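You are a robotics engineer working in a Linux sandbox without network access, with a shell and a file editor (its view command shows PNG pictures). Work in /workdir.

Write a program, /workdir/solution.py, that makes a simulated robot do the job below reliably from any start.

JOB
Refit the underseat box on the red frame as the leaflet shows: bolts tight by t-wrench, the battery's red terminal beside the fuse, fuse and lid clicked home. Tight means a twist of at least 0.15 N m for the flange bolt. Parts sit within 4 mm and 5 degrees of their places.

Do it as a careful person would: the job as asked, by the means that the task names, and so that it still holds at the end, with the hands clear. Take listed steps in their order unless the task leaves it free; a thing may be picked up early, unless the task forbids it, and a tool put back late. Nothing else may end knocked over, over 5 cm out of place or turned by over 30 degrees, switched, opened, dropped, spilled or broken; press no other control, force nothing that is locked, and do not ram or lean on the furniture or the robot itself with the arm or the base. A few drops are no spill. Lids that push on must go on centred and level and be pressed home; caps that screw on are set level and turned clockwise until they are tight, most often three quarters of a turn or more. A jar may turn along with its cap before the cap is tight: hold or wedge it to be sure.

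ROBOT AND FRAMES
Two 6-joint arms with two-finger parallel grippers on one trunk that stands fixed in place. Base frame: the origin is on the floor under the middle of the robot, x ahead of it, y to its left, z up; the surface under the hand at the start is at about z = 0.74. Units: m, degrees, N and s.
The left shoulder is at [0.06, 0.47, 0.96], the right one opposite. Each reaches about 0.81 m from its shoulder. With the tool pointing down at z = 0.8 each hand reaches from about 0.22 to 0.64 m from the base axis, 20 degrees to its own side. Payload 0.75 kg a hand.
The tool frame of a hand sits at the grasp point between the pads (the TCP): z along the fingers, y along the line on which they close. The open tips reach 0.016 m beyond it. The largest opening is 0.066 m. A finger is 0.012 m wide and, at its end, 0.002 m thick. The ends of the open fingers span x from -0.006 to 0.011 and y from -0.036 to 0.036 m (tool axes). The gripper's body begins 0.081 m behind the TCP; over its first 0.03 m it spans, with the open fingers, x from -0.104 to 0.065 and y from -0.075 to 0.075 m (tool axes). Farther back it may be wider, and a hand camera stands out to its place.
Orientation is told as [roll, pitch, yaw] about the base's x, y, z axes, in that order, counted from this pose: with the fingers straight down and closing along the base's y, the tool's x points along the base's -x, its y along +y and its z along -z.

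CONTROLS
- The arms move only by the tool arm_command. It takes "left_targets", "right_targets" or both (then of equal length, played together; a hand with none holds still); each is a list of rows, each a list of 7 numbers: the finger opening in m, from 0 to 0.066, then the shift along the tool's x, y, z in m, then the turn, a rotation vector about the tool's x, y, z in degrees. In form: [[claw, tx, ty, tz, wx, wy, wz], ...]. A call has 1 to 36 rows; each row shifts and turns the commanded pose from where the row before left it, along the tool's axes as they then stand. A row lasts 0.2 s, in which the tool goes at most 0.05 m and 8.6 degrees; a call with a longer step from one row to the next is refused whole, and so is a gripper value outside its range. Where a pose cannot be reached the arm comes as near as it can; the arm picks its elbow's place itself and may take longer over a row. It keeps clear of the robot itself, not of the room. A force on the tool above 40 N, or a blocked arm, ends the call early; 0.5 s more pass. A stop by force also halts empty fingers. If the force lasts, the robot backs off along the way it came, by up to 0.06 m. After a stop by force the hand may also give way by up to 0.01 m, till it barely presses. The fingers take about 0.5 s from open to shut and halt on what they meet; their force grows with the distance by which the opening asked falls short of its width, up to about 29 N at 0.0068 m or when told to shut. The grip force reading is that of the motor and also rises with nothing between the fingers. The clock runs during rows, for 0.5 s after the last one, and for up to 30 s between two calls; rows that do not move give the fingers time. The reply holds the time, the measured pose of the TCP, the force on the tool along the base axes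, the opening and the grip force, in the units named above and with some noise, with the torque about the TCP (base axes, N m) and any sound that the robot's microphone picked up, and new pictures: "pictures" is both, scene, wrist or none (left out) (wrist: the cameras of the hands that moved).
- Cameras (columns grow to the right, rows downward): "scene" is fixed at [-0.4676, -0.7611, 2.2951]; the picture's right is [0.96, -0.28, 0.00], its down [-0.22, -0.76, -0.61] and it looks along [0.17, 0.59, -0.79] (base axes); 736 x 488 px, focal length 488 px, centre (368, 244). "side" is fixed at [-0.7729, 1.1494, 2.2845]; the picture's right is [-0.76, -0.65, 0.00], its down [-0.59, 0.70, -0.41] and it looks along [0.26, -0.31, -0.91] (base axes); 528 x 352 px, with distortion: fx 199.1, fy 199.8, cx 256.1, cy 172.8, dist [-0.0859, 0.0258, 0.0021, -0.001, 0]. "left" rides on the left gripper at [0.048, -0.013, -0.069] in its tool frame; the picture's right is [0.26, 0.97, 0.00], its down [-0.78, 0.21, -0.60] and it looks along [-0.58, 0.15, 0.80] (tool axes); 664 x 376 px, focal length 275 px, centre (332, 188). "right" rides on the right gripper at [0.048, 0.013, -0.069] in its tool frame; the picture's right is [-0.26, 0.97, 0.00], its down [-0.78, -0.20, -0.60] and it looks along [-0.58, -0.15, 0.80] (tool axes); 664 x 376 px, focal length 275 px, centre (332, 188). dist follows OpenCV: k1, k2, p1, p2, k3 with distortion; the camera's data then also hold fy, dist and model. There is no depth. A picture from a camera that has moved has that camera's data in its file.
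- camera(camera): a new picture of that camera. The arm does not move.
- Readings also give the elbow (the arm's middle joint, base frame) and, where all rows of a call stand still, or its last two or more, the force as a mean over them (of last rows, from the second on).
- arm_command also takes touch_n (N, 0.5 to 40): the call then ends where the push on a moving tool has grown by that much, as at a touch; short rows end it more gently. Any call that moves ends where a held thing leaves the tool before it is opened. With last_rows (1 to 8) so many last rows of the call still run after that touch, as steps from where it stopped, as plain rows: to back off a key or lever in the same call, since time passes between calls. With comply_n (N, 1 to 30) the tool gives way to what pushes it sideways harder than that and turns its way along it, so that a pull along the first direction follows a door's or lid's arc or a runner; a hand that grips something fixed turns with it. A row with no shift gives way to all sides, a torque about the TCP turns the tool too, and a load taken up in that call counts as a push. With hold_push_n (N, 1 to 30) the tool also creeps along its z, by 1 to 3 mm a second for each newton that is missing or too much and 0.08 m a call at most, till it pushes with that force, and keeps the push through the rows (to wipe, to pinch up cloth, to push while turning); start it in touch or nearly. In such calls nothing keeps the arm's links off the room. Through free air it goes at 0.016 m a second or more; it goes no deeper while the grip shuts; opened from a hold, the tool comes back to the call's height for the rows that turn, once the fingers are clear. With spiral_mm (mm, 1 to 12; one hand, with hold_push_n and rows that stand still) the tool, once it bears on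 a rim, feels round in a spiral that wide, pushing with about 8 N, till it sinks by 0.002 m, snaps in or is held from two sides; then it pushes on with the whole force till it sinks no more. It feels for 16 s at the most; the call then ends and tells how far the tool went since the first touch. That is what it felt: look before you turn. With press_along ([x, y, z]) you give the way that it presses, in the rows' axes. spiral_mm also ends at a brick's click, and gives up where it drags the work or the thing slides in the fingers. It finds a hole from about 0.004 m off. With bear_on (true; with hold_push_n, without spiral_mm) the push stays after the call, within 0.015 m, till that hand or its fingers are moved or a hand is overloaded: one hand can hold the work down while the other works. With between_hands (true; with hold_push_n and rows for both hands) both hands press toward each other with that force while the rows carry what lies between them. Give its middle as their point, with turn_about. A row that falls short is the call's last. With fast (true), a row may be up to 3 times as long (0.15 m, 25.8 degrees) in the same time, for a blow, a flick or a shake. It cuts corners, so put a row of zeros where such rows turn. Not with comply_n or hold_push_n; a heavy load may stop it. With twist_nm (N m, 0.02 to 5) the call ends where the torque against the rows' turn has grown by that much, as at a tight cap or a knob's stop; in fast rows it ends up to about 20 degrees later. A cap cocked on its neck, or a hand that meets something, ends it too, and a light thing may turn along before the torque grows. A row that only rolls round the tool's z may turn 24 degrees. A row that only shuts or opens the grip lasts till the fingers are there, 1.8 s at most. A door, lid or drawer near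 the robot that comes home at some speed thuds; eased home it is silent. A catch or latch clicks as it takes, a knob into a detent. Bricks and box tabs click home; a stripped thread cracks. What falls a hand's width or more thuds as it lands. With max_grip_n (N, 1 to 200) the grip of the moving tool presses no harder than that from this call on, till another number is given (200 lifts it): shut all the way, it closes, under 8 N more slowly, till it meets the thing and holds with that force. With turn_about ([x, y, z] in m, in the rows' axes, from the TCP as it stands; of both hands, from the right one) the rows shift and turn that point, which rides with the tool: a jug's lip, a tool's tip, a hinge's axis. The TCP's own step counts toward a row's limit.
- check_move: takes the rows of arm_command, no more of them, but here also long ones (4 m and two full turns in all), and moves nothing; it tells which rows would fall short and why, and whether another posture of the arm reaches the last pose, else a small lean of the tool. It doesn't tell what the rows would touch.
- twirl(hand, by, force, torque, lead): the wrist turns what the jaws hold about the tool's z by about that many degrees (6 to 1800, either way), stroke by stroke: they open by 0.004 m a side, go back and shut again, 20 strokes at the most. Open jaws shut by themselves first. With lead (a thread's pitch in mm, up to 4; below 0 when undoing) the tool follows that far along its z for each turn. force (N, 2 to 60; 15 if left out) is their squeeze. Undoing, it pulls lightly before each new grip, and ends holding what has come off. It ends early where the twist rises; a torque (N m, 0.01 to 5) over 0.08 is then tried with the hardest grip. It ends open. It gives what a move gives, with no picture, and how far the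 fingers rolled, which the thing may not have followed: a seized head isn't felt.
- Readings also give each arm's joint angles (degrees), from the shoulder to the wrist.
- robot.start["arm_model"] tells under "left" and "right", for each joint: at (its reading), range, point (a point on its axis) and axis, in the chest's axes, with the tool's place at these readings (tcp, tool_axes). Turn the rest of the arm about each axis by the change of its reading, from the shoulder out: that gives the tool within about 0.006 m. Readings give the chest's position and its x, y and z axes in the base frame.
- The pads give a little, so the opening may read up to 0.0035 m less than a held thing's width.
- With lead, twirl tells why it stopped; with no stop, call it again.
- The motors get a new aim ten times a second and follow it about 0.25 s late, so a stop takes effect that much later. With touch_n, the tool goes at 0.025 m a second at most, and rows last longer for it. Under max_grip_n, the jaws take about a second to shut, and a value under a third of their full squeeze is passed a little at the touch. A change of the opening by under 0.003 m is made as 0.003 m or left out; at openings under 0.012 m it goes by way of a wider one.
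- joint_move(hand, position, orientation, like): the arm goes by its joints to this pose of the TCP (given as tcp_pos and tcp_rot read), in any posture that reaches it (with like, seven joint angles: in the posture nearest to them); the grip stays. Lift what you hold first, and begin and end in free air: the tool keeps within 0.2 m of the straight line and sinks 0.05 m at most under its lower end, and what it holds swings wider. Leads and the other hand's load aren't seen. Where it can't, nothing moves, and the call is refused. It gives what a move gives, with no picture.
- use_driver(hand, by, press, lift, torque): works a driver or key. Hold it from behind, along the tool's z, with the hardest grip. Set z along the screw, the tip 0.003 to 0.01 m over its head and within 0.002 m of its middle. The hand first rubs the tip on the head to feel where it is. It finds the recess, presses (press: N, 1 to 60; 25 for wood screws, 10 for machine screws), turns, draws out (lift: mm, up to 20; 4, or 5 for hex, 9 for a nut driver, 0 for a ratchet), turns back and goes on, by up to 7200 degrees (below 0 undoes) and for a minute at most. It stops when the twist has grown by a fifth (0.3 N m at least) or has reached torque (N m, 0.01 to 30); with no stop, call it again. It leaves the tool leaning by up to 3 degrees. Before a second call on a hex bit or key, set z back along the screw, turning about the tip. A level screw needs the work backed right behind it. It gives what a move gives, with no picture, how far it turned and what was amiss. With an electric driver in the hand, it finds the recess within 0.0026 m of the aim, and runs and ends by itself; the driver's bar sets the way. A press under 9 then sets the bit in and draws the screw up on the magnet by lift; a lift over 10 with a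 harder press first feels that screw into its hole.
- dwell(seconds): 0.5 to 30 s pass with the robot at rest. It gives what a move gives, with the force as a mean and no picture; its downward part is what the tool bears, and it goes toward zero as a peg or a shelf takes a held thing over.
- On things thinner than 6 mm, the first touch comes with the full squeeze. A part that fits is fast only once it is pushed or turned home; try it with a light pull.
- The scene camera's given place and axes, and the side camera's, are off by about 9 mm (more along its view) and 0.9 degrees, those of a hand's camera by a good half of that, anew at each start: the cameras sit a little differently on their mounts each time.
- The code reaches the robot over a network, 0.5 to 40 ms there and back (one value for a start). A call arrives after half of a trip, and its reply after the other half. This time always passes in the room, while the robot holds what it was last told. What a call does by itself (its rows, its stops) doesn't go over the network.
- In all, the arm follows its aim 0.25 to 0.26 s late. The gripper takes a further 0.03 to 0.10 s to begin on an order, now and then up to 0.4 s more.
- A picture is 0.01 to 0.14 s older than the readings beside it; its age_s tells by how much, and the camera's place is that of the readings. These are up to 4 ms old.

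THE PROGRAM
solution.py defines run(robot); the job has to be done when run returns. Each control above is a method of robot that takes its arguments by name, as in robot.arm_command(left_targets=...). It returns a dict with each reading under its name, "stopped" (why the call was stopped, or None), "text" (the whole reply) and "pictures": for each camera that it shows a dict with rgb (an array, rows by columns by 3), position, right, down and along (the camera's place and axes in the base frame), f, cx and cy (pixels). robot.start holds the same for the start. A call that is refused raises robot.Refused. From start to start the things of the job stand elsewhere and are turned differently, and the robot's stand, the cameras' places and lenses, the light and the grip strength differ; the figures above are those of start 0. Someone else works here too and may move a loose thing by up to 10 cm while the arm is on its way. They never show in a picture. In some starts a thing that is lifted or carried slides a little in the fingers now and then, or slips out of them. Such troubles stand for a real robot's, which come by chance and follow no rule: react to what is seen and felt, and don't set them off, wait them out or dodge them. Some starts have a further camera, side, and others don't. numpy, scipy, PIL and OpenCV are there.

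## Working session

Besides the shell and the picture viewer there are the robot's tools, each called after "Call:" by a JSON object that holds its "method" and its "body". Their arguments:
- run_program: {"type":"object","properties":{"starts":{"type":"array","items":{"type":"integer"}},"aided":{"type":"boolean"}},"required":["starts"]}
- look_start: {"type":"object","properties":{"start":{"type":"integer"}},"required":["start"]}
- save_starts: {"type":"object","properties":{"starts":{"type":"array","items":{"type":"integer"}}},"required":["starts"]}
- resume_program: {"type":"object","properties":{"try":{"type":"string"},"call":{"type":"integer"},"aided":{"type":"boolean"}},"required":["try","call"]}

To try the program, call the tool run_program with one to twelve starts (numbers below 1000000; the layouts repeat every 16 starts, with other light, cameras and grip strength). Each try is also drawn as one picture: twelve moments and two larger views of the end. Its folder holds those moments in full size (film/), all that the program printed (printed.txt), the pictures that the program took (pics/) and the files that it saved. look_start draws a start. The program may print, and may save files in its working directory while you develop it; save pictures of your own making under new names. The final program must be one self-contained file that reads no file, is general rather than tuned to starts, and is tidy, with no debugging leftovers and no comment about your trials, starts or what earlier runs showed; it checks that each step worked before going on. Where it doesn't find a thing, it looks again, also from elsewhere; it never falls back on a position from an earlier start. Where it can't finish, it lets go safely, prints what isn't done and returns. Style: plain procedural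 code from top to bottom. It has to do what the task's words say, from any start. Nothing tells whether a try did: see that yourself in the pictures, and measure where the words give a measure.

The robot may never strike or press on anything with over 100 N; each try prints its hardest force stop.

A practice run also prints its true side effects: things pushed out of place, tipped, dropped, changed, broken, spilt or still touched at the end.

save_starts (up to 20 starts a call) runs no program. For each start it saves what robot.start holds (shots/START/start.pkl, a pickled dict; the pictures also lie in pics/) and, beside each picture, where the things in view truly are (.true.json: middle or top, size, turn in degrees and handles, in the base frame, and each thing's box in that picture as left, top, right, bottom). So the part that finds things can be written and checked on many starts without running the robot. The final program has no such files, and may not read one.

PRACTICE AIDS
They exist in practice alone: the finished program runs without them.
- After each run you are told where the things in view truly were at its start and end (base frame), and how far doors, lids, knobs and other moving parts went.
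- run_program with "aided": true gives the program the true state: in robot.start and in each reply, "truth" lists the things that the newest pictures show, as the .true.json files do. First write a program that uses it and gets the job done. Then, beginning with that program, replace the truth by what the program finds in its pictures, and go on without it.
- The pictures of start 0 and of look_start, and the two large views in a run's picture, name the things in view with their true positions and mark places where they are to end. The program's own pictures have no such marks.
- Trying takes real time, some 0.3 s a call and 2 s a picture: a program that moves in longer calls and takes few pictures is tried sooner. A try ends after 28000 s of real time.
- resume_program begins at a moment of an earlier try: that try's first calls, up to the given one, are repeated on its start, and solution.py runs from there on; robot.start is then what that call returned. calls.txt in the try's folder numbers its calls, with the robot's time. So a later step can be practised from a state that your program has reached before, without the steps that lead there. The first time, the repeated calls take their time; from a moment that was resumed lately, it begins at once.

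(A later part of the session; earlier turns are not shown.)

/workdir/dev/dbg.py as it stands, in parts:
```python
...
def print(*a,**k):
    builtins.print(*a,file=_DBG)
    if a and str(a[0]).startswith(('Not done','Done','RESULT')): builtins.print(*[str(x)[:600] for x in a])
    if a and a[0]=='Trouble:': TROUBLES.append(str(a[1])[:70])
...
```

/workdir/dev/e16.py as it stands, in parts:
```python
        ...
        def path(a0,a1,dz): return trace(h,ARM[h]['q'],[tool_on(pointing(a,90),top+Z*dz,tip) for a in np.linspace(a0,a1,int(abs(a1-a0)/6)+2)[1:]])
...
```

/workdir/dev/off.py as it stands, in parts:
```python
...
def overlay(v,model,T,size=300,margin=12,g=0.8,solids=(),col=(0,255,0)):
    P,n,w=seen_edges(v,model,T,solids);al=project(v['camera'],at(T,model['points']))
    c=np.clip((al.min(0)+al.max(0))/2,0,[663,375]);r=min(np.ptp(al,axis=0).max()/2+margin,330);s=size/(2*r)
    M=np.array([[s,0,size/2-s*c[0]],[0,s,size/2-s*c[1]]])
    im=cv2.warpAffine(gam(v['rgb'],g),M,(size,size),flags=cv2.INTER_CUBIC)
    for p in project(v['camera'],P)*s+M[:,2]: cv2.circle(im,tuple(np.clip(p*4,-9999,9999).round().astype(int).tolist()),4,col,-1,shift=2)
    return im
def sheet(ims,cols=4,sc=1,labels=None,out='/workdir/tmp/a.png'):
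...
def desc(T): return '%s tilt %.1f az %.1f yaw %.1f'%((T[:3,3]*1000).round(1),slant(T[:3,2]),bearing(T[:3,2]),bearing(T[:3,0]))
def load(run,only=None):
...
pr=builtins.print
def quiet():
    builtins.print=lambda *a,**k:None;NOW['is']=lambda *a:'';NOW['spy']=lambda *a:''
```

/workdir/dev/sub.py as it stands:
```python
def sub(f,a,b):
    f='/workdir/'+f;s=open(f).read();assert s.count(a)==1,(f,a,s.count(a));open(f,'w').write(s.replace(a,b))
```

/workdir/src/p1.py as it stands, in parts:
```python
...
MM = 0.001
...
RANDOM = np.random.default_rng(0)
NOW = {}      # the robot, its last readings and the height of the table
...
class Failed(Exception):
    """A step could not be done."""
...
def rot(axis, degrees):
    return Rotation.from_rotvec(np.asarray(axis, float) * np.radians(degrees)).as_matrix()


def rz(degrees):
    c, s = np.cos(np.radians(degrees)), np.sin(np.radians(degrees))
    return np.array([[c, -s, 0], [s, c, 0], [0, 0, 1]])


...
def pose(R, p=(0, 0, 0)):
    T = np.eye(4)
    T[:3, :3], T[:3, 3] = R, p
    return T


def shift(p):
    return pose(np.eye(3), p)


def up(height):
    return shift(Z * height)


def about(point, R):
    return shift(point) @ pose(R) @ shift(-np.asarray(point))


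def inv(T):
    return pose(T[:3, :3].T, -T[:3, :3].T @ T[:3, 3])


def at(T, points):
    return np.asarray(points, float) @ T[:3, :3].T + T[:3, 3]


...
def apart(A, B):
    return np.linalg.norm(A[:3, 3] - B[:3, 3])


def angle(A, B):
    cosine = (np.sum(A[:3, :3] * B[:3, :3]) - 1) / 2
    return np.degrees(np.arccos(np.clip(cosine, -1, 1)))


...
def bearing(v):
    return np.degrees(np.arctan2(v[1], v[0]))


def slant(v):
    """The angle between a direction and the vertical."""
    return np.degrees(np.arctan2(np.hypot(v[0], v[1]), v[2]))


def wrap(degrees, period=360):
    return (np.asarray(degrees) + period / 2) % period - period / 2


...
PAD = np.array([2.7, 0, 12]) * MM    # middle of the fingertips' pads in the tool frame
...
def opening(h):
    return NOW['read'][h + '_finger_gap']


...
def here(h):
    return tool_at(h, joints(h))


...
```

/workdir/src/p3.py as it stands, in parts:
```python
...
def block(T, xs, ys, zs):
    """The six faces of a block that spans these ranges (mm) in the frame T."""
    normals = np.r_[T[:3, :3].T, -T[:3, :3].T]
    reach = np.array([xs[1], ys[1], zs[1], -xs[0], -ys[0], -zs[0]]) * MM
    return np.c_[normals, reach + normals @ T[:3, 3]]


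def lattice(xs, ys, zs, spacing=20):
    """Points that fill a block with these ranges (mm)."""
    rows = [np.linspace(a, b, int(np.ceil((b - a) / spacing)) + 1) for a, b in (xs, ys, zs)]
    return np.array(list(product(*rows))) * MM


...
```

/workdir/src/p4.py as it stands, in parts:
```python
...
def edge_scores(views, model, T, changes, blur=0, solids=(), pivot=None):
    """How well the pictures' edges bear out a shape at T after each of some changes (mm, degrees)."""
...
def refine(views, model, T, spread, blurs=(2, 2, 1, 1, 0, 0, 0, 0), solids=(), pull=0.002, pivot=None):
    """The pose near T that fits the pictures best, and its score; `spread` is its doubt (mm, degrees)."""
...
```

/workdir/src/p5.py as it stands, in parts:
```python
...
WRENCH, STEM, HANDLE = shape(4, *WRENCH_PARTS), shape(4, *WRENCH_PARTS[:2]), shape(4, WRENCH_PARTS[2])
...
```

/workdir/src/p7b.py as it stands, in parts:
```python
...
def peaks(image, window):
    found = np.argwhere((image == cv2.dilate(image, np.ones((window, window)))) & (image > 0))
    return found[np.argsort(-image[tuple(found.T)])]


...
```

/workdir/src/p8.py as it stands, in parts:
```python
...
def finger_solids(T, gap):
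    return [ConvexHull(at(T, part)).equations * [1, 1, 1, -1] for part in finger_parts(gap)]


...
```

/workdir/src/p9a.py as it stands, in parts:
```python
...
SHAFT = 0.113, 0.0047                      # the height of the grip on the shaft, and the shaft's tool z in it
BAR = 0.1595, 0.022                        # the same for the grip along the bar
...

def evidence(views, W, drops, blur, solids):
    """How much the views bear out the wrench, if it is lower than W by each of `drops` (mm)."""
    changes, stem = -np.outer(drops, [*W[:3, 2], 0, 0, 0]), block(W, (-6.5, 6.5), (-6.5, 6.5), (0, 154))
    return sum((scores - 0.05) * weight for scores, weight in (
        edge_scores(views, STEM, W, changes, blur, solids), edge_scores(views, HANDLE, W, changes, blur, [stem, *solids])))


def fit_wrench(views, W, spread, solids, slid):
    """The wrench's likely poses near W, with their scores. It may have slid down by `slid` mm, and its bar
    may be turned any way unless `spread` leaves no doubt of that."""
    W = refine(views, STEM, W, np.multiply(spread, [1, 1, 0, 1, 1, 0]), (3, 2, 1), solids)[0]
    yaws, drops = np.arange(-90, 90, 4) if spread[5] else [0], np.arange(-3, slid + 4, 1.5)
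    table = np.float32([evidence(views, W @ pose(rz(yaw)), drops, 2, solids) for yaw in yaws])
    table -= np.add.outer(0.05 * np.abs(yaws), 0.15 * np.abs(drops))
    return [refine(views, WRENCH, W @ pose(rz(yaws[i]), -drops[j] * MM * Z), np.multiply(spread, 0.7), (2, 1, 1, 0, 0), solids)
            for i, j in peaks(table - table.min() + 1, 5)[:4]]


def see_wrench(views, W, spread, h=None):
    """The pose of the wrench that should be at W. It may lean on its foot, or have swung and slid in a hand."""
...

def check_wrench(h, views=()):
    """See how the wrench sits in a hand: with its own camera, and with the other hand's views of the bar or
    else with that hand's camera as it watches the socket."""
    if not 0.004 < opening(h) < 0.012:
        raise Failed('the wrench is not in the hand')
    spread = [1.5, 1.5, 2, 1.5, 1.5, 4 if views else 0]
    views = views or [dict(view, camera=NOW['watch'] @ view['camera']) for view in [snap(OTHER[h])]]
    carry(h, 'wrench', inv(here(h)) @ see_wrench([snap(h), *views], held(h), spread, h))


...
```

View /workdir/tmp/a.png

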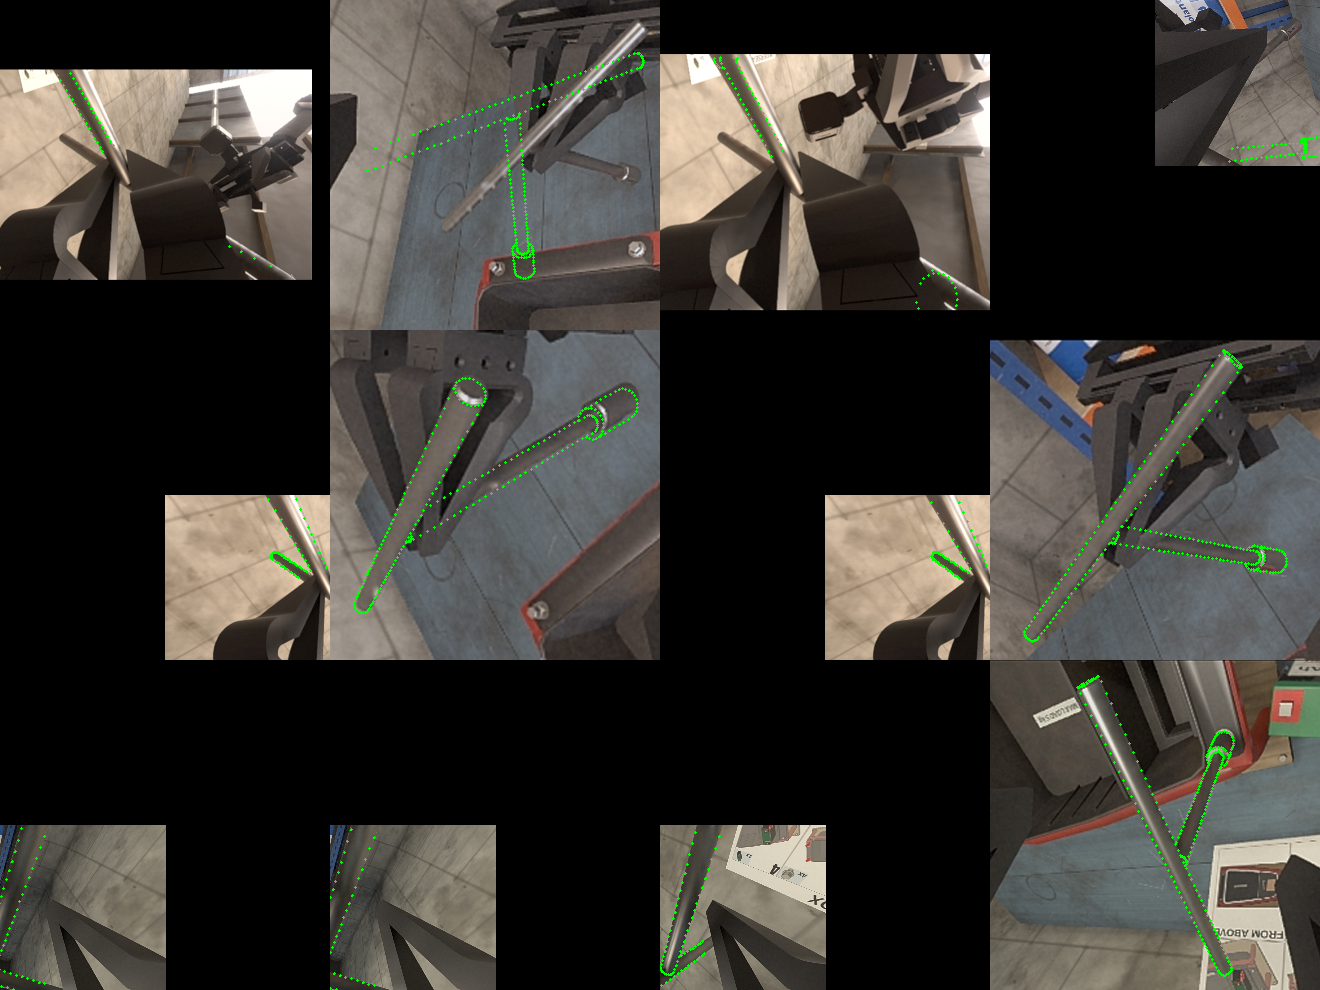

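```bash
cd /workdir; cat > tmp/i2.py <<'E'
import sys;sys.path.insert(0,'/workdir/dev')
from off import *
quiet()
V,L=load('060_start6',lambda v:v['call']>905)
v=V[264];T=v['tool'];here=lambda h:T;opening=lambda h:v['gap']
W=pose(rz(172+15),at(T,[PAD[0],0,SHAFT[1]])-0.113*Z)
I=inv(T)@see_wrench([v,V[263]],W,[1.5,1.5,2,1.5,1.5,4],'right');pr(desc(I), at(inv(I),[PAD[0],0,SHAFT[1]]))
ims=[]
for own,oth in [(255,254),(258,257)]:
    v=V[own];T=v['tool'];views=[v,V[oth]];S=finger_solids(T,v['gap'])
    P,s=refine(views,WRENCH,T@I,[1,1,1,1,1,2],solids=S);pr(desc(P),s,evidence(views,P,[0],0,S),at(inv(P)@T,[PAD[0],0,SHAFT[1]]))
    ims+=[overlay(x,WRENCH,P,400,solids=S) for x in views]
    pads=at(T,[PAD[0],0,SHAFT[1]]);W=pose(rz(-159+15),pads-0.113*Z)
    for sw in range(-40,41,4):
        f=fit_wrench(views,about(pads,rot(T[:3,1],sw))@W,[1.5,1.5,2,1.5,1.5,4],S,46)
        Q,s=max(f,key=lambda f:evidence(views,f[0],[0],0,S)[0]);pr(sw,desc(Q),round(s,2),evidence(views,Q,[0],0,S))
sheet(ims,4)
E
export OMP_NUM_THREADS=1; python tmp/i2.py
```

```text
[138.2  -1.4 -50.9] tilt 69.3 az 179.2 yaw 110.3 [-0.0032 -0.0024  0.1464]
[ 442.2 -232.5  920. ] tilt 20.6 az 69.1 yaw -159.1 0.4511560547521493 [420.4986] [-0.0026 -0.0021  0.1472]
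-40 [ 494.6 -117.5  970.8] tilt 39.7 az -112.6 yaw -62.4 0.13 [52.8145]
-36 [ 490.8 -122.2  965.4] tilt 37.1 az -111.6 yaw -63.6 0.1 [37.4277]
-32 [ 487.5 -128.8  963. ] tilt 33.0 az -111.2 yaw -92.7 0.1 [37.0462]
-28 [ 482.7 -136.   957.1] tilt 28.7 az -109.3 yaw -85.6 0.12 [51.1939]
-24 [ 482.9 -140.9  952.4] tilt 22.7 az -108.0 yaw -168.5 0.1 [54.2599]
-20 [ 483.7 -135.9  914.2] tilt 18.6 az -108.4 yaw -119.7 0.15 [73.1382]
-16 [ 480.8 -143.4  909.7] tilt 17.2 az -109.5 yaw -124.3 0.18 [84.7986]
-12 [ 476.9 -152.   907.2] tilt 12.6 az -107.6 yaw -130.4 0.19 [95.3131]
-8 [ 471.8 -162.3  905.2] tilt 8.3 az -103.9 yaw -135.8 0.2 [112.537]
-4 [ 467.  -171.6  905.8] tilt 3.4 az -82.2 yaw -140.7 0.21 [122.0178]
0 [ 461.9 -181.7  905.3] tilt 1.3 az -25.7 yaw -144.0 0.22 [138.8997]
4 [ 456.5 -190.   906.6] tilt 2.7 az 28.3 yaw -148.6 0.25 [160.4792]
8 [ 453.  -200.8  912.6] tilt 7.5 az 67.4 yaw -153.0 0.28 [232.1125]
12 [ 451.5 -213.5  912.2] tilt 13.8 az 64.4 yaw -156.4 0.34 [287.0407]
16 [ 449.8 -221.2  919.1] tilt 17.9 az 67.5 yaw -158.4 0.35 [322.9018]
20 [ 442.9 -231.2  921. ] tilt 20.3 az 69.1 yaw -159.1 0.43 [394.0691]
24 [ 440.3 -234.3  925.7] tilt 24.7 az 64.9 yaw -163.1 0.33 [315.7598]
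28 [ 438.6 -233.4  946.7] tilt 30.1 az 62.8 yaw -165.0 0.28 [242.9213]
32 [ 432.5 -241.2  945.5] tilt 33.2 az 62.6 yaw -169.0 0.27 [233.1894]
36 [ 428.1 -258.1  941. ] tilt 33.9 az 68.6 yaw -167.3 0.25 [194.3919]
40 [ 429.5 -257.5  962.4] tilt 39.3 az 69.9 yaw -169.3 0.22 [140.6025]
[ 438.5 -229.   914. ] tilt 22.1 az 66.1 yaw -163.7 0.5110536215283764 [334.8924] [-0.0016 -0.0018  0.1454]
-40 [ 497.9 -113.6  962.4] tilt 40.3 az -115.9 yaw -170.1 0.1 [40.584]
-36 [ 492.1 -120.1  958.7] tilt 34.6 az -113.6 yaw -135.7 0.1 [34.1154]
-32 [ 488.4 -127.7  955.6] tilt 32.4 az -114.3 yaw -139.3 0.11 [39.2133]
-28 [ 487.1 -131.4  947.7] tilt 28.1 az -114.2 yaw -173.7 0.1 [40.7823]
-24 [ 484.7 -137.9  946.3] tilt 23.5 az -113.0 yaw -174.7 0.11 [43.291]
-20 [ 479.7 -144.9  943.1] tilt 20.4 az -111.7 yaw -176.9 0.11 [47.2415]
-16 [ 478.  -149.6  941.6] tilt 15.1 az -107.7 yaw -174.8 0.12 [53.6135]
-12 [ 474.4 -158.4  940.6] tilt 13.1 az -112.6 yaw -176.4 0.13 [52.603]
-8 [ 472.8 -160.6  919.9] tilt 7.9 az -100.5 yaw -165.3 0.15 [74.9511]
-4 [ 463.8 -174.   937. ] tilt 5.0 az -101.3 yaw -177.0 0.18 [86.2555]
0 [ 464.  -178.6  936.7] tilt 1.2 az -86.9 yaw -174.2 0.2 [98.1338]
4 [ 460.2 -184.1  937.5] tilt 5.8 az 45.7 yaw -74.4 0.16 [70.5167]
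8 [ 453.2 -193.3  940.5] tilt 8.7 az 50.9 yaw -76.0 0.2 [84.6557]
12 [ 450.5 -197.1  937.6] tilt 12.5 az 51.0 yaw -174.6 0.19 [87.1267]
16 [ 452.9 -204.8  945.3] tilt 18.6 az 63.1 yaw -154.2 0.33 [144.502]
20 [ 446.5 -213.6  946.1] tilt 23.5 az 62.5 yaw -159.3 0.38 [169.1586]
24 [ 439.2 -220.6  944. ] tilt 26.9 az 59.2 yaw -163.0 0.42 [183.6485]
28 [ 437.9 -222.3  948.2] tilt 32.1 az 57.4 yaw -169.1 0.49 [217.5645]
32 [ 433.8 -225.4  951.2] tilt 34.7 az 55.9 yaw -171.4 0.5 [218.7656]
36 [ 431.4 -234.8  956.4] tilt 37.1 az 58.3 yaw -170.3 0.42 [144.8064]
40 [ 422.8 -244.5  959.4] tilt 39.6 az 59.1 yaw -171.0 0.39 [117.2114]
```

View /workdir/tmp/a.png

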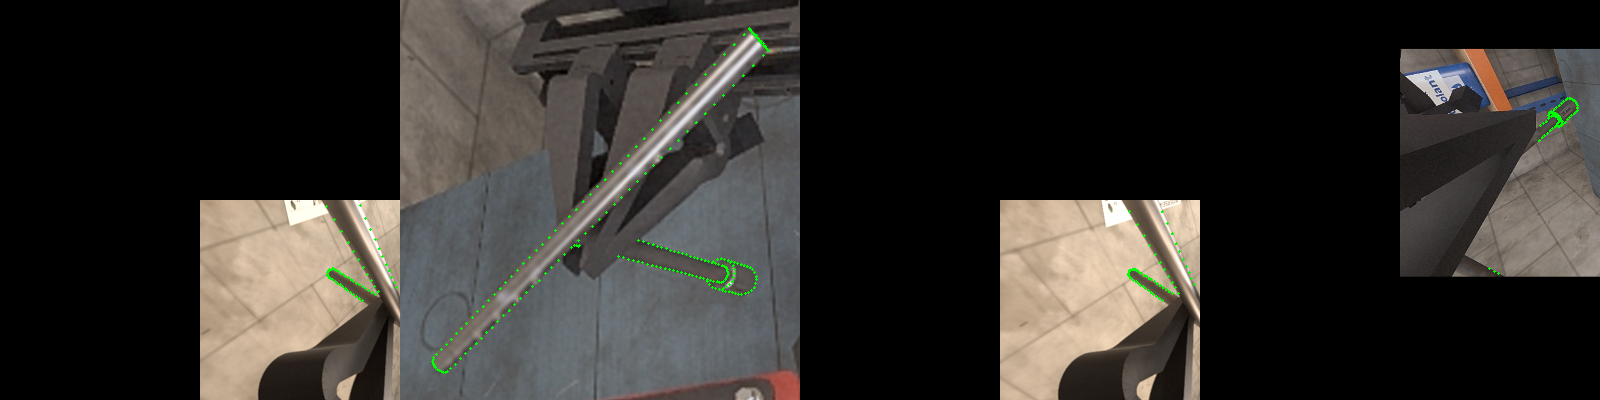

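```bash
cd /workdir; cat > tmp/ed.py <<'E'
exec(open('/workdir/dev/sub.py').read())
sub('src/p9a.py',"""    W = refine(views, STEM, W, np.multiply(spread, [1, 1, 0, 1, 1, 0]), (3, 2, 1), solids)[0]
    yaws, drops = np.arange(-90, 90, 4) if spread[5] else [0], np.arange(-3, slid + 4, 1.5)
""","""    yaws, drops = np.arange(-90, 90, 4) if spread[5] else [0], np.arange(-3, slid + 4, 1.5)
    scores = edge_scores(views, STEM, W, -np.outer(drops, [*W[:3, 2], 0, 0, 0]), 3, solids)[0]
    drop = drops[np.argmax(scores - 0.0005 * np.abs(drops))] * MM
    W = refine(views, STEM, W @ up(-drop), np.multiply(spread, [1, 1, 0, 1, 1, 0]), (3, 2, 1), solids)[0] @ up(drop)
""")
E
python tmp/ed.py; sed -i 's/here=lambda h:T;opening=lambda h:v\[.gap.\]/import off;off.here=lambda h:T;off.opening=lambda h:v["gap"]/' tmp/i1.py
cat > tmp/g7.py <<'E'
import sys;sys.path.insert(0,'/workdir/dev')
from off import *
import off
S=pickle.load(open('/workdir/tmp/wr.pkl','rb'));quiet()
bad=[];t0=time.process_time();E=[]
mode=sys.argv[1]
for run,c,views,W in S:
    if (len(views)==1)!=(mode=='open'): continue
    if mode=='open': W0=W@pose(rz(RANDOM.uniform(-90,90)));a=([1,1,1,1,1,3],)
    else:
        T=views[0]['tool'];off.here=lambda h:T;off.opening=lambda h:views[0]['gap']
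        W0=about(at(T,[PAD[0],0,SHAFT[1]]),rot(T[:3,1],RANDOM.uniform(-20,20)))@W@pose(rz(RANDOM.uniform(-5,5)),Z*RANDOM.uniform(0,0.03));a=([1.5,1.5,2,1.5,1.5,4],'left')
    try: P=see_wrench(views,W0,*a)
    except Failed: P=W0@up(0.1)
    e=wrap(bearing(P[:3,0])-bearing(W[:3,0]),180);dz=(P-W)[2,3]*1000;E.append((e,dz,slant(P[:3,2])))
    if abs(e)>4 or abs(dz)>5 or slant(P[:3,2])>3.5: pr(mode,run,c,'e %.0f dz %.1f tilt %.0f'%(e,dz,slant(P[:3,2])),end='; ');bad.append((views,W,P))
pr('\n',mode,len(E),len(bad),np.median(np.abs(E),0),'cpu',time.process_time()-t0)
if bad: sheet([overlay(v,WRENCH,P,250) for views,W,P in bad[:10] for v in views],5,out='/workdir/tmp/a_%s.png'%mode)
E
export OMP_NUM_THREADS=1; (python tmp/i1.py; python tmp/g7.py open) & python tmp/g7.py held; wait
```

```text
[ 443.2 -231.5  919.2] tilt 19.7 az 70.1 yaw -158.6 [ 0.0006  0.0004 -0.0006] -159.0 20 [0.4394] 5.792175935
[ 433.4 -226.1  950.2] tilt 34.5 az 56.3 yaw -171.2 [0.0101 0.0145 0.0288] -163.0 22 [0.5061] 4.022265535000001
[ 430.1 -200.1  956.4] tilt 16.6 az 37.2 yaw 172.6 [0.0088 0.0081 0.002 ] 172.0 21 [0.2902] 5.7935180269999975
[ 416.2 -214.6  959.2] tilt 22.4 az 41.4 yaw 170.9 [-0.0003  0.      0.    ] 172.0 22 [0.4235] 5.803435974999999
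[498.6  81.3 866.5] tilt 6.8 az 88.6 yaw -179.2 [ 0.0038 -0.     -0.0001] 1.0 7 [0.4741] 1.6623064419999984
[498.8  81.6 867.9] tilt 6.9 az 90.5 yaw -179.3 [ 0.0037 -0.0004  0.0013] 1.0 7 [0.4706] 1.6154310940000016
[497.3  80.6 864.5] tilt 7.8 az 93.5 yaw -179.7 [ 0.0016 -0.0004 -0.0022] 1.0 7 [0.5619] 1.6360215439999983
[499.4  80.3 865.4] tilt 7.4 az 92.2 yaw -179.7 [ 0.004  -0.0011 -0.0013] 1.0 7 [0.4329] 2.446369722
open 052_start1 1056 e -50 dz -0.2 tilt 0; open 052_start2 747 e -4 dz 1.3 tilt 2; open 052_start2 1068 e -82 dz -1.6 tilt 0; open 052_start3 1012 e -74 dz 2.9 tilt 1; open 052_start3 1153 e 34 dz 2.6 tilt 1; 
 open 351 5 [0.3513 1.631  0.4916] cpu 39.931905841
held 048_start0 20 e -2 dz 0.1 tilt 4; held 048_start0 24 e -3 dz 14.7 tilt 1; held 048_start0 181 e -3 dz 7.5 tilt 5; held 048_start0 334 e 2 dz 6.4 tilt 2; held 048_start0 515 e 18 dz 2.1 tilt 9; held 048_start0 519 e -54 dz -0.6 tilt 2; held 048_start0 656 e -21 dz 13.6 tilt 12; held 052_start1 457 e 31 dz -1.2 tilt 0; held 052_start1 590 e -37 dz 27.0 tilt 1; held 052_start1 632 e -10 dz -1.1 tilt 1; held 052_start1 780 e -15 dz -1.9 tilt 1; held 052_start1 1101 e -47 dz -0.7 tilt 2; held 052_start1 1105 e -34 dz 0.9 tilt 10; held 052_start1 1117 e -24 dz -1.4 tilt 3; held 052_start1 1258 e 1 dz -0.1 tilt 4; held 052_start1 1342 e 2 dz 5.5 tilt 3; held 052_start1 1359 e 10 dz 0.2 tilt 1; held 052_start2 497 e -15 dz 0.4 tilt 1; held 052_start2 675 e -5 dz 1.2 tilt 2; held 052_start2 721 e 26 dz 1.0 tilt 1; held 052_start2 895 e 23 dz 1.2 tilt 11; held 052_start2 915 e -11 dz 1.1 tilt 1; held 052_start3 467 e 57 dz 20.9 tilt 2; held 052_start3 602 e 57 dz 10.7 tilt 1; held 052_start3 649 e -26 dz -0.3 tilt 1; held 052_start3 653 e 59 dz 0.3 tilt 1; held 052_start3 823 e 5 dz 0.2 tilt 1; held 052_start3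 827 e 12 dz 28.8 tilt 1; held 052_start3 988 e 30 dz 2.1 tilt 2; held 052_start3 1127 e 18 dz -1.2 tilt 0; held 052_start6 485 e 10 dz -1.1 tilt 1; 
 held 72 31 [1.6396 0.867  1.1101] cpu 250.765418719
```

```bash
cd /workdir; cat > tmp/ed.py <<'E'
exec(open('/workdir/dev/sub.py').read())
s=open('src/p9a.py').read()
a=s.index('def evidence(');b=s.index('def check_wrench(')
new='''def evidence(views, W, solids, drops=(0,), blur=0, parts=(STEM, HANDLE)):
    """How much the views bear out some parts of the wrench, if it is lower than W by each of `drops` (mm)."""
    changes, stem = -np.outer(drops, [*W[:3, 2], 0, 0, 0]), [block(W, (-6.5, 6.5), (-6.5, 6.5), (0, 154))]
    found = [edge_scores(views, part, W, changes, blur, [*solids, *stem * (part is HANDLE)]) for part in parts]
    return sum((scores - 0.05) * weight for scores, weight in found)


def fit_wrench(views, W, spread, solids, drops, pivot):
    """The wrench's likely poses near W, or lower by one of `drops` (mm), with their scores. Its bar may be
    turned any way unless `spread` leaves no doubt of that."""
    W = refine(views, STEM, W, np.multiply(spread, [1, 1, 1, 1, 1, 0]), (3, 2, 1), solids, pivot=pivot)[0]
    yaws = np.arange(-90, 90, 4) if spread[5] else [0]
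    table = np.float32([evidence(views, W @ pose(rz(yaw)), solids, drops, 2) for yaw in yaws])
    table -= np.add.outer(0.05 * np.abs(yaws), 0.15 * np.abs(drops))
    return [refine(views, WRENCH, W @ pose(rz(yaws[i]), -drops[j] * MM * Z), np.multiply(spread, 0.7),
                   (2, 1, 1, 0, 0), solids, pivot=pivot) for i, j in peaks(table - table.min() + 1, 5)[:3]]


def see_wrench(views, W, spread, h=None):
    """The pose of the wrench that should be at W. It may lean on its foot, or have swung and slid in a hand."""
    if h:
        T = here(h)
        pivot, solids = at(T, [PAD[0], 0, SHAFT[1]]), finger_solids(T, opening(h))
        drops = np.arange(-3, (BAR[0] - at(inv(W), pivot)[2]) / MM, 1.5)
        moved = [shift(depth * MM * T[:3, 2]) @ about(pivot, rot(T[:3, 1], swing)) @ W
                 for swing in range(-40, 41, 2) for depth in (-3, 0, 3)]
    else:
        pivot, solids, drops = W[:3, 3], (), np.arange(-3, 4, 1.5)
        moved = [about(pivot, rot(lean, 1)) @ W for lean in lattice((-8, 8), (-8, 8), (0, 0), 1.6) / MM]
    table = np.array([evidence(views, P, solids, drops, 2, [STEM]) - 0.15 * np.abs(drops) for P in moved])
    guesses, fits = [(W, drops)], []
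    for i in np.argsort(-table.max(1)):
        if all(angle(moved[i], other) > 2.5 for other, _ in guesses[1:]):
            drop = drops[table[i].argmax()]
            guesses.append((moved[i] @ up(-drop * MM), drops - drop))
    for some in (guesses[:2], guesses[2:8]):
        fits += [fit for P, lower in some for fit in fit_wrench(views, P, spread, solids, lower, pivot)]
        seen, score = max(fits, key=lambda fit: evidence(views, fit[0], solids)[0]
                          - 0.05 * angle(fit[0], W) - 150 * apart(fit[0], W))
        print('   wrench', desc(seen), round(score, 2), NOW['is']('wrench', seen))  # DBG
        if score > 0.33 and np.linalg.norm(seen[:3, 2] - W[:3, 2]) < 0.05:
            break
    if score < 0.18:
        raise Failed('the wrench is not seen')
    return seen


'''
open('src/p9a.py','w').write(s[:a]+new+s[b:])
E
python tmp/ed.py
cat > tmp/g7.py <<'E'
import sys;sys.path.insert(0,'/workdir/dev')
from off import *
import off
S=pickle.load(open('/workdir/tmp/wr.pkl','rb'));quiet()
bad=[];t0=time.process_time();E=[]
mode=sys.argv[1];R=np.random.default_rng(1)
for run,c,views,W in S:
    if (len(views)==1)!=(mode=='open'): continue
    sol=();barseen=True
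    if mode=='open': W0=about(W[:3,3],rot([*R.uniform(-4,4,2),0],R.random()<0.3))@W@pose(rz(R.uniform(-90,90)));a=([1,1,1,1,1,3],)
    else:
        barseen=views[1]['camera'][2,3]>W[2,3]+0.2
        T=views[0]['tool'];off.here=lambda h:T;off.opening=lambda h:views[0]['gap'];sol=finger_solids(T,views[0]['gap'])
        k=float(sys.argv[2])
        W0=about(at(T,[PAD[0],0,SHAFT[1]]),rot(T[:3,1],k*R.uniform(-20,20)))@W@pose(rz(R.uniform(-5,5)),k*Z*R.uniform(0,0.03));a=([1.5,1.5,2,1.5,1.5,4*barseen],'left')
    try: P=see_wrench(views,W0,*a)
    except Failed: P=W0@up(0.1)
    e=wrap(bearing(P[:3,0])-bearing(W[:3,0]),180)*barseen;dz=(P-W)[2,3]*1000;E.append((e,dz,slant(P[:3,2])))
    if abs(e)>4 or abs(dz)>5 or slant(P[:3,2])>3.5:
        Q=refine(views,WRENCH,W,[1.5,1.5,1.5,1,1,1],solids=sol)[0]
        pr(mode,run,c,barseen,'e %.0f dz %.1f tilt %.0f'%(e,dz,slant(P[:3,2])),evidence(views,P,sol),evidence(views,Q,sol));bad.append((views,W,P))
pr('\n',mode,len(E),len(bad),np.median(np.abs(E),0),'cpu',time.process_time()-t0)
if bad: sheet([overlay(v,WRENCH,P,250) for views,W,P in bad[:12] for v in views],6,out='/workdir/tmp/a_%s.png'%mode)
E
export OMP_NUM_THREADS=1; (python tmp/i1.py; python tmp/g7.py open) > tmp/o1.txt & python tmp/g7.py held 1; wait; cat tmp/o1.txt
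```

```text
held 048_start0 334 True e 2 dz 6.3 tilt 2 [275.1667] [249.5272]
held 052_start2 1244 True e 45 dz 3.3 tilt 1 [138.2035] [100.7603]
held 052_start3 823 True e 4 dz 0.2 tilt 1 [343.4477] [339.3475]
held 052_start3 1336 False e 0 dz 7.4 tilt 1 [138.3933] [151.1623]

 held 72 4 [0.     0.5738 0.9356] cpu 89.532688002
[ 442.6 -232.1  921.4] tilt 20.7 az 69.3 yaw -159.2 [0.0008 0.001  0.0011] -159.0 20 [0.4411] 2.078721564
[ 433.4 -224.9  952.1] tilt 33.6 az 55.8 yaw -169.3 [0.0099 0.0146 0.0314] -163.0 22 [0.5121] 1.4008775610000002
[ 418.3 -213.7  959.3] tilt 22.5 az 40.6 yaw 170.8 [0.0022 0.0007 0.002 ] 172.0 21 [0.4268] 1.9438165669999998
[ 417.7 -214.8  959. ] tilt 22.1 az 42.3 yaw 171.2 [ 0.0004 -0.     -0.    ] 172.0 22 [0.4379] 1.9834057499999993
[498.1  80.6 867.7] tilt 6.8 az 86.1 yaw 1.1 [ 0.0038 -0.0007  0.0012] 1.0 7 [0.4586] 0.6495406620000015
[498.7  82.5 867.9] tilt 6.6 az 89.4 yaw -179.2 [ 0.0037 -0.0001  0.0013] 1.0 7 [0.4621] 0.6476414760000004
[499.4  79.4 864.5] tilt 8.3 az 99.3 yaw -180.0 [ 0.0025 -0.0009 -0.0023] 1.0 7 [0.5483] 0.6657089920000008
[499.4  80.4 865.1] tilt 7.3 az 91.5 yaw -179.7 [ 0.0041 -0.0012 -0.0016] 1.0 7 [0.4287] 0.9463719850000007
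open 048_start0 255 True e 1 dz 5.0 tilt 1 [416.6212] [407.9556]
open 052_start2 765 True e 1 dz 5.3 tilt 1 [352.704] [352.8983]
open 052_start2 801 True e -1 dz 5.2 tilt 2 [423.0395] [396.2969]
open 052_start2 1068 True e -82 dz -1.7 tilt 0 [365.0199] [357.5]
open 052_start2 1175 True e 6 dz 1.0 tilt 9 [288.258] [276.314]
open 052_start3 499 True e -2 dz 4.1 tilt 4 [393.4726] [377.5646]
open 052_start3 1012 True e -74 dz 2.3 tilt 1 [370.945] [347.9211]
open 052_start3 1060 True e -71 dz 3.1 tilt 2 [356.7806] [341.4523]

 open 351 8 [0.4087 2.2419 0.7275] cpu 100.033515948
```

```bash
cd /workdir; cat > tmp/ed.py <<'E'
exec(open('/workdir/dev/sub.py').read())
sub('src/p9a.py',"np.multiply(spread, [1, 1, 1, 1, 1, 0])","np.multiply(spread, [1, 1, 0, 1, 1, 0])")
E
python tmp/ed.py; for r in runs/059_* runs/060_*; do echo "== $r"; awk '/== step.*the fuse/{f=1} /== step.*the lid/{f=0} f' $r/debug.txt | grep "hold\|enter\|press\|Trouble\|heard\|stopped\|pre " | cut -c1-175 | tail -14; done
```

```text
== runs/059_start1
== runs/059_start13
Trouble: the fuse was not found
Trouble: the fuse was not found
Trouble: the fuse was not found
== runs/059_start2
== runs/059_start4
== runs/059_start5
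== runs/059_start7
   press 8 [444.4  20.1 820.1] tilt 0.4 az 89.5 yaw 89.4 [-10.4, 12.5, 23.2] [-0.32, -0.3, 0.03]
   press 12 [444.5  20.1 820.1] tilt 0.4 az 89.5 yaw 89.4 [-2.0, 6.5, 30.5] [0.04, 0.12, -0.17]
   press 16 [444.6  19.9 819.4] tilt 0.4 az 103.2 yaw 89.6 [-3.9, 6.4, 35.4] [0.1, 0.0, -0.17]
   [290 arm_command] stopped in row 3 (left hand): the force on the tool passed its limit at 40 N (the readings are from after the stop); the commanded pose is now the measure
 ['traced', 'fit_fuse', 'press_home', 'send']
Trouble: the left arm was stopped in row 3 (left hand): the force on the tool passed its limit at 40 N (the readings are from after the stop); the commanded pose is now the me
   pre fuse left [280.2  11.3 757.7] tilt 123.7 az -85.5 yaw 94.6 [ 0.2  0.7 -0.1] 0.42 | TRUE off [ 0.7  0.6 -0. ] yaw 94 tilt 87
   hold fuse [ 0.3 -0.4 -2.6] tilt 1.0 az 4.5 yaw -0.4 0.44 0.021 tilt 87 | TRUE off [ 1.2 -1.5 -0.7] yaw 96 tilt 87
   pre fuse left [281.7  -1.6 780.7] tilt 169.4 az 79.3 yaw -99.5 [ 0.4 -0.5 -0.1] 0.39 | TRUE off [1.1 0.5 0.3] yaw -99 tilt 0
   hold fuse [ 1.   0.7 -0.2] tilt 2.5 az -146.5 yaw -0.4 0.36 0.021 tilt 3 | TRUE off [0.3 0.6 0.2] yaw -99 tilt 0
   hold fuse [ 0.2 -0.2 -0.2] tilt 0.5 az 164.4 yaw 0.4 0.37 0.0206 tilt 0 | TRUE off [ 1.5  0.4 -0.5] yaw 91 tilt 3
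   enter 0 0 [ 0.8 -0.9  4.6] tilt 0.1 az 50.4 yaw -0.1 | TRUE off [ 0.7  0.  -0.4] yaw 90 tilt 4
   [353 arm_command] heard: snap
   press 4 [444.3  19.9 815.1] tilt 0.2 az 111.1 yaw -90.0 [-1.4, 3.5, 12.4] [-0.17, -0.39, 0.06]
== runs/059_start8
   pre fuse left [429.2 272.9 757.5] tilt 154.1 az -156.9 yaw -164.9 [ 0.3  0.  -0.1] 0.51 | TRUE off [ 3.2  0.2 -0.2] yaw 106 tilt 87
   pre fuse left [464.4 281.3 756.3] tilt 140.4 az -159.7 yaw -161.0 [-0.4  0.  -0. ] 0.42 | TRUE off [ 3.6 -0.5 -0.5] yaw -160 tilt 87
   pre fuse left [446.5 283.4 779.9] tilt 178.2 az -62.1 yaw -99.9 [ 0.3 -0.7 -0. ] 0.39 | TRUE off [ 2.7 -0.7 -0.1] yaw 81 tilt 0
   hold fuse [ 1.9  0.1 -1.1] tilt 0.9 az -160.0 yaw -1.0 0.39 0.0209 tilt 1 | TRUE off [ 3.6  1.1 -1.9] yaw 79 tilt 1
   hold fuse [ 0.6  0.5 -0.5] tilt 2.3 az -156.3 yaw 0.2 0.38 0.0209 tilt 2 | TRUE off [ 2.3 -1.  -2.3] yaw -90 tilt 1
   enter 0 0 [1.8 0.2 5.8] tilt 0.2 az -133.9 yaw -0.2 | TRUE off [ 2.5 -0.8 -1.7] yaw -91 tilt 2
   press 4 [396.9  69.8 815.1] tilt 0.3 az 24.1 yaw -90.7 [1.3, -1.2, 13.6] [0.14, 0.19, 0.04]
   [362 arm_command] heard: snap
   press 8 [397.1  69.9 814.1] tilt 0.3 az 1.6 yaw -90.8 [-6.7, 9.6, 18.2] [-0.45, -0.32, -0.04]
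== runs/059_start9
   hold fuse [0.8 0.5 0.9] tilt 2.1 az -145.7 yaw 0.3 0.37 0.0207 tilt 2 | TRUE off [-2.   0.9 -0.3] yaw -91 tilt 4
   enter -0.5500000000000002 -0.9526279441628825 [-1.9 -1.3 13.1] tilt 0.5 az 18.2 yaw -0.2 | TRUE off [-0.8  0.5 -1.1] yaw -92 tilt 5
   hold fuse [ 0.7 -0.1  1. ] tilt 1.8 az -173.4 yaw 0.7 0.39 0.0207 tilt 2 | TRUE off [-1.3  0.6  0.9] yaw -92 tilt 5
   enter -0.5500000000000002 0.9526279441628825 [-1.7  0.3 14. ] tilt 0.5 az 22.1 yaw -0.0 | TRUE off [-1.4  0.7  0.7] yaw -93 tilt 7
   hold fuse [-0.6  0.   0.4] tilt 0.8 az -9.8 yaw -0.3 0.4 0.0207 tilt 1 | TRUE off [-1.3  0.5  1. ] yaw -93 tilt 7
   enter 1.1 -1.3471114790620887e-16 [-0.3  0.2 13.1] tilt 0.4 az 15.4 yaw 0.5 | TRUE off [-1.3  0.   0.8] yaw -92 tilt 5
   hold fuse [-0.6 -0.   0.4] tilt 1.2 az -8.3 yaw 0.1 0.4 0.0207 tilt 1 | TRUE off [-2.  -0.3  1.1] yaw -92 tilt 5
   enter -1.1 -0.0 [-1.9 -0.4 14. ] tilt 0.7 az 21.1 yaw 0.5 | TRUE off [-1.7 -0.5  0.7] yaw -92 tilt 3
   hold fuse [ 1.4  0.  -0.5] tilt 1.8 az 170.2 yaw -0.1 0.39 0.0207 tilt 1 | TRUE off [-1.8  0.5  0.1] yaw -92 tilt 3
   enter 0.5499999999999998 -0.9526279441628827 [-3.3 -1.8 13.7] tilt 1.1 az 28.6 yaw 0.2 | TRUE off [-1.4 -0.8 -0.6] yaw -92 tilt 2
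   hold fuse [-1.2 -1.2  0.6] tilt 2.5 az 42.4 yaw -1.9 0.34 0.0207 tilt 2 | TRUE off [-0.8 -1.5  0.4] yaw -92 tilt 2
   enter 0.5500000000000005 0.9526279441628823 [-1.5  0.8  3.7] tilt 0.2 az 63.7 yaw 0.2 | TRUE off [-1.  -1.2  0.5] yaw -90 tilt 2
   [315 arm_command] heard: snap
   press 4 [341.7 -31.6 816.2] tilt 0.3 az 26.9 yaw 90.2 [3.2, -3.5, 19.1] [0.13, 0.18, -0.03]
== runs/060_start1
Trouble: the fuse was not found
Trouble: the fuse was not found
Trouble: the fuse was not found
== runs/060_start10
   pre fuse left [420.8 298.4 754. ] tilt 136.0 az -126.8 yaw -125.8 [-0.4  0.2 -0.1] 0.46 | TRUE off [ 3.5  0.2 -1.3] yaw -127 tilt 87
   pre fuse left [461.9 215.9 779.5] tilt 160.0 az -138.0 yaw 38.9 [ 0.3  0.2 -0.2] 0.44 | TRUE off [ 3.3 -0.2 -0.9] yaw 39 tilt 0
   hold fuse [-2.  -0.2 -0.9] tilt 1.6 az -3.6 yaw 2.0 0.47 0.0209 tilt 2 | TRUE off [ 2.4 -1.5 -2.4] yaw 40 tilt 0
   hold fuse [0.  0.  0.1] tilt 0.3 az 74.8 yaw -1.0 0.44 0.0209 tilt 1 | TRUE off [ 2.9 -1.3 -0.3] yaw 88 tilt 2
   enter 0 0 0 [-1.5 -0.4  4.7] tilt 0.4 az 24.9 yaw 0.1 | TRUE off [ 2.3 -1.5 -0.8] yaw 89 tilt 1
   press 4 [395.8 -30.6 816.5] tilt 0.6 az 150.5 yaw 89.9 [6.3, -6.7, 15.1] [0.2, -0.04, -0.03]
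   [1522 arm_command] heard: snap
   press 8 [396.2 -30.2 815.4] tilt 0.5 az 154.4 yaw 90.0 [3.3, -4.3, 20.7] [0.06, -0.17, -0.02]
== runs/060_start11
== runs/060_start13
   pre fuse left [473.4 332.  758.4] tilt 136.2 az -102.9 yaw 78.8 [ 0.4 -0.9 -0. ] 0.44 | TRUE off [-1.  -1.8 -0.8] yaw -102 tilt 87
   pre fuse left [506.1 351.1 779.8] tilt 178.2 az -107.8 yaw -139.5 [ 0.4 -0.1 -0.1] 0.42 | TRUE off [-0.8 -0.5 -0.2] yaw 40 tilt 0
   hold fuse [ 1.3  0.  -0.3] tilt 1.7 az 179.3 yaw -0.5 0.41 0.0208 tilt 1 | TRUE off [-0.7 -0.5 -0.5] yaw 40 tilt 0
   hold fuse [ 0.2 -0.  -0.4] tilt 0.8 az 177.0 yaw -0.5 0.34 0.0208 tilt 1 | TRUE off [-1.  -0.7 -1.2] yaw -89 tilt 0
   enter 0 0 0 [0.4 0.1 3.9] tilt 0.1 az -67.6 yaw 0.1 | TRUE off [-1.5 -1.  -1.3] yaw -89 tilt 1
   press 4 [442.3 119.7 816.1] tilt 0.3 az 114.1 yaw -90.0 [5.1, -4.6, 17.9] [0.18, 0.28, 0.06]
   [1879 arm_command] heard: snap
   press 8 [442.1 120.  815. ] tilt 0.2 az 96.5 yaw -90.1 [4.3, -3.8, 22.3] [0.04, 0.28, 0.05]
== runs/060_start2
   press 8 [494.6 -26.8 818.2] tilt 0.5 az -102.8 yaw 88.8 [7.7, 5.7, 22.0] [-0.66, 0.54, 0.01]
   press 12 [494.5 -26.7 818. ] tilt 0.7 az -91.8 yaw 88.5 [-9.6, -7.4, 25.6] [-0.31, 0.17, -0.09]
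   press 16 [494.6 -26.8 817.8] tilt 0.6 az -92.4 yaw 88.5 [-13.8, -11.1, 29.7] [-0.38, 0.09, -0.16]
   press 20 [494.6 -27.1 817. ] tilt 0.5 az -82.9 yaw 88.4 [-6.9, -4.7, 36.1] [-0.65, 0.64, 0.03]
   [1350 arm_command] stopped in row 3 (right hand): the force on the tool passed its limit at 40 N (the readings are from after the stop); the commanded pose is now the measu
 ['traced', 'fit_fuse', 'press_home', 'send']
Trouble: the right arm was stopped in row 3 (right hand): the force on the tool passed its limit at 40 N (the readings are from after the stop); the commanded pose is now the 
   pre fuse right [329.7   9.6 780.3] tilt 162.0 az -176.0 yaw 1.5 [-0.3 -0.7 -0.1] 0.42 | TRUE off [ 0.6 -0.4 -0.1] yaw -178 tilt 0
   hold fuse [-2.3  0.6 -0.5] tilt 3.7 az -17.2 yaw -0.3 0.49 0.0208 tilt 1 | TRUE off [-0.6 -0.2 -0.7] yaw -179 tilt 0
   hold fuse [-0.2  0.3 -0.5] tilt 1.6 az -170.3 yaw -0.0 0.44 0.0208 tilt 1 | TRUE off [ 1.   1.7 -0.7] yaw 91 tilt 1
   enter 0 0 0 [-1.6  0.5  3. ] tilt 0.3 az -25.1 yaw -0.1 | TRUE off [ 1.3  1.6 -0.5] yaw 90 tilt 1
   press 4 [494.2 -27.4 815.7] tilt 0.5 az -107.1 yaw -90.2 [-6.9, -6.4, 14.1] [-0.05, -0.13, 0.0]
   [1394 arm_command] heard: snap
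   press 8 [494.5 -26.8 814.6] tilt 0.6 az -123.8 yaw -89.9 [-9.2, -7.6, 19.7] [0.01, -0.37, -0.03]
== runs/060_start4
   pre fuse left [349.1 -97.8 759.5] tilt 154.1 az -28.6 yaw 144.9 [ 1.   0.1 -0. ] 0.44 | TRUE off [ 0.5 -0.7 -0.5] yaw -123 tilt 87
   pre fuse left [330.   17.7 757. ] tilt 132.3 az -98.6 yaw 80.9 [ 0.1 -1.4  0.1] 0.38 | TRUE off [-0.  -1.6 -0.8] yaw -100 tilt 87
   pre fuse left [329.3   0.3 780.5] tilt 160.1 az -100.0 yaw 80.8 [ 0.2  0.7 -0.1] 0.42 | TRUE off [0.2 0.6 0.2] yaw 81 tilt 0
   hold fuse [-3.3 -0.9 -0.9] tilt 4.5 az 19.0 yaw 0.1 0.4 0.021 tilt 4 | TRUE off [ 0.3 -2.4 -1.3] yaw 82 tilt 0
   pre fuse left [329.4   3.2 780.4] tilt 160.0 az -119.3 yaw 58.4 [ 0.9  0.2 -0.1] 0.4 | TRUE off [-0.3 -1.   0.1] yaw 60 tilt 0
   hold fuse [-1.8 -0.4 -1.1] tilt 2.8 az 8.2 yaw 0.4 0.42 0.021 tilt 3 | TRUE off [-0.2 -1.9 -0.5] yaw 60 tilt 0
   hold fuse [1.6 0.1 0.5] tilt 4.2 az -173.6 yaw 2.6 0.42 0.021 tilt 4 | TRUE off [ 1.3 -1.9 -0.4] yaw 90 tilt 3
   enter 0 0 0 [-0.3 -0.8  5.2] tilt 0.4 az -10.0 yaw 0.4 | TRUE off [ 0.6 -2.1 -0.5] yaw 88 tilt 2
   press 4 [493.9  20.  816. ] tilt 0.3 az 7.9 yaw 90.3 [-2.1, 1.7, 14.4] [0.35, 0.1, 0.0]
   [1463 arm_command] heard: snap
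   press 8 [493.7  19.5 814.7] tilt 0.5 az 36.1 yaw 90.2 [-8.4, 6.6, 18.3] [-0.05, -0.3, 0.14]
== runs/060_start5
== runs/060_start6
```

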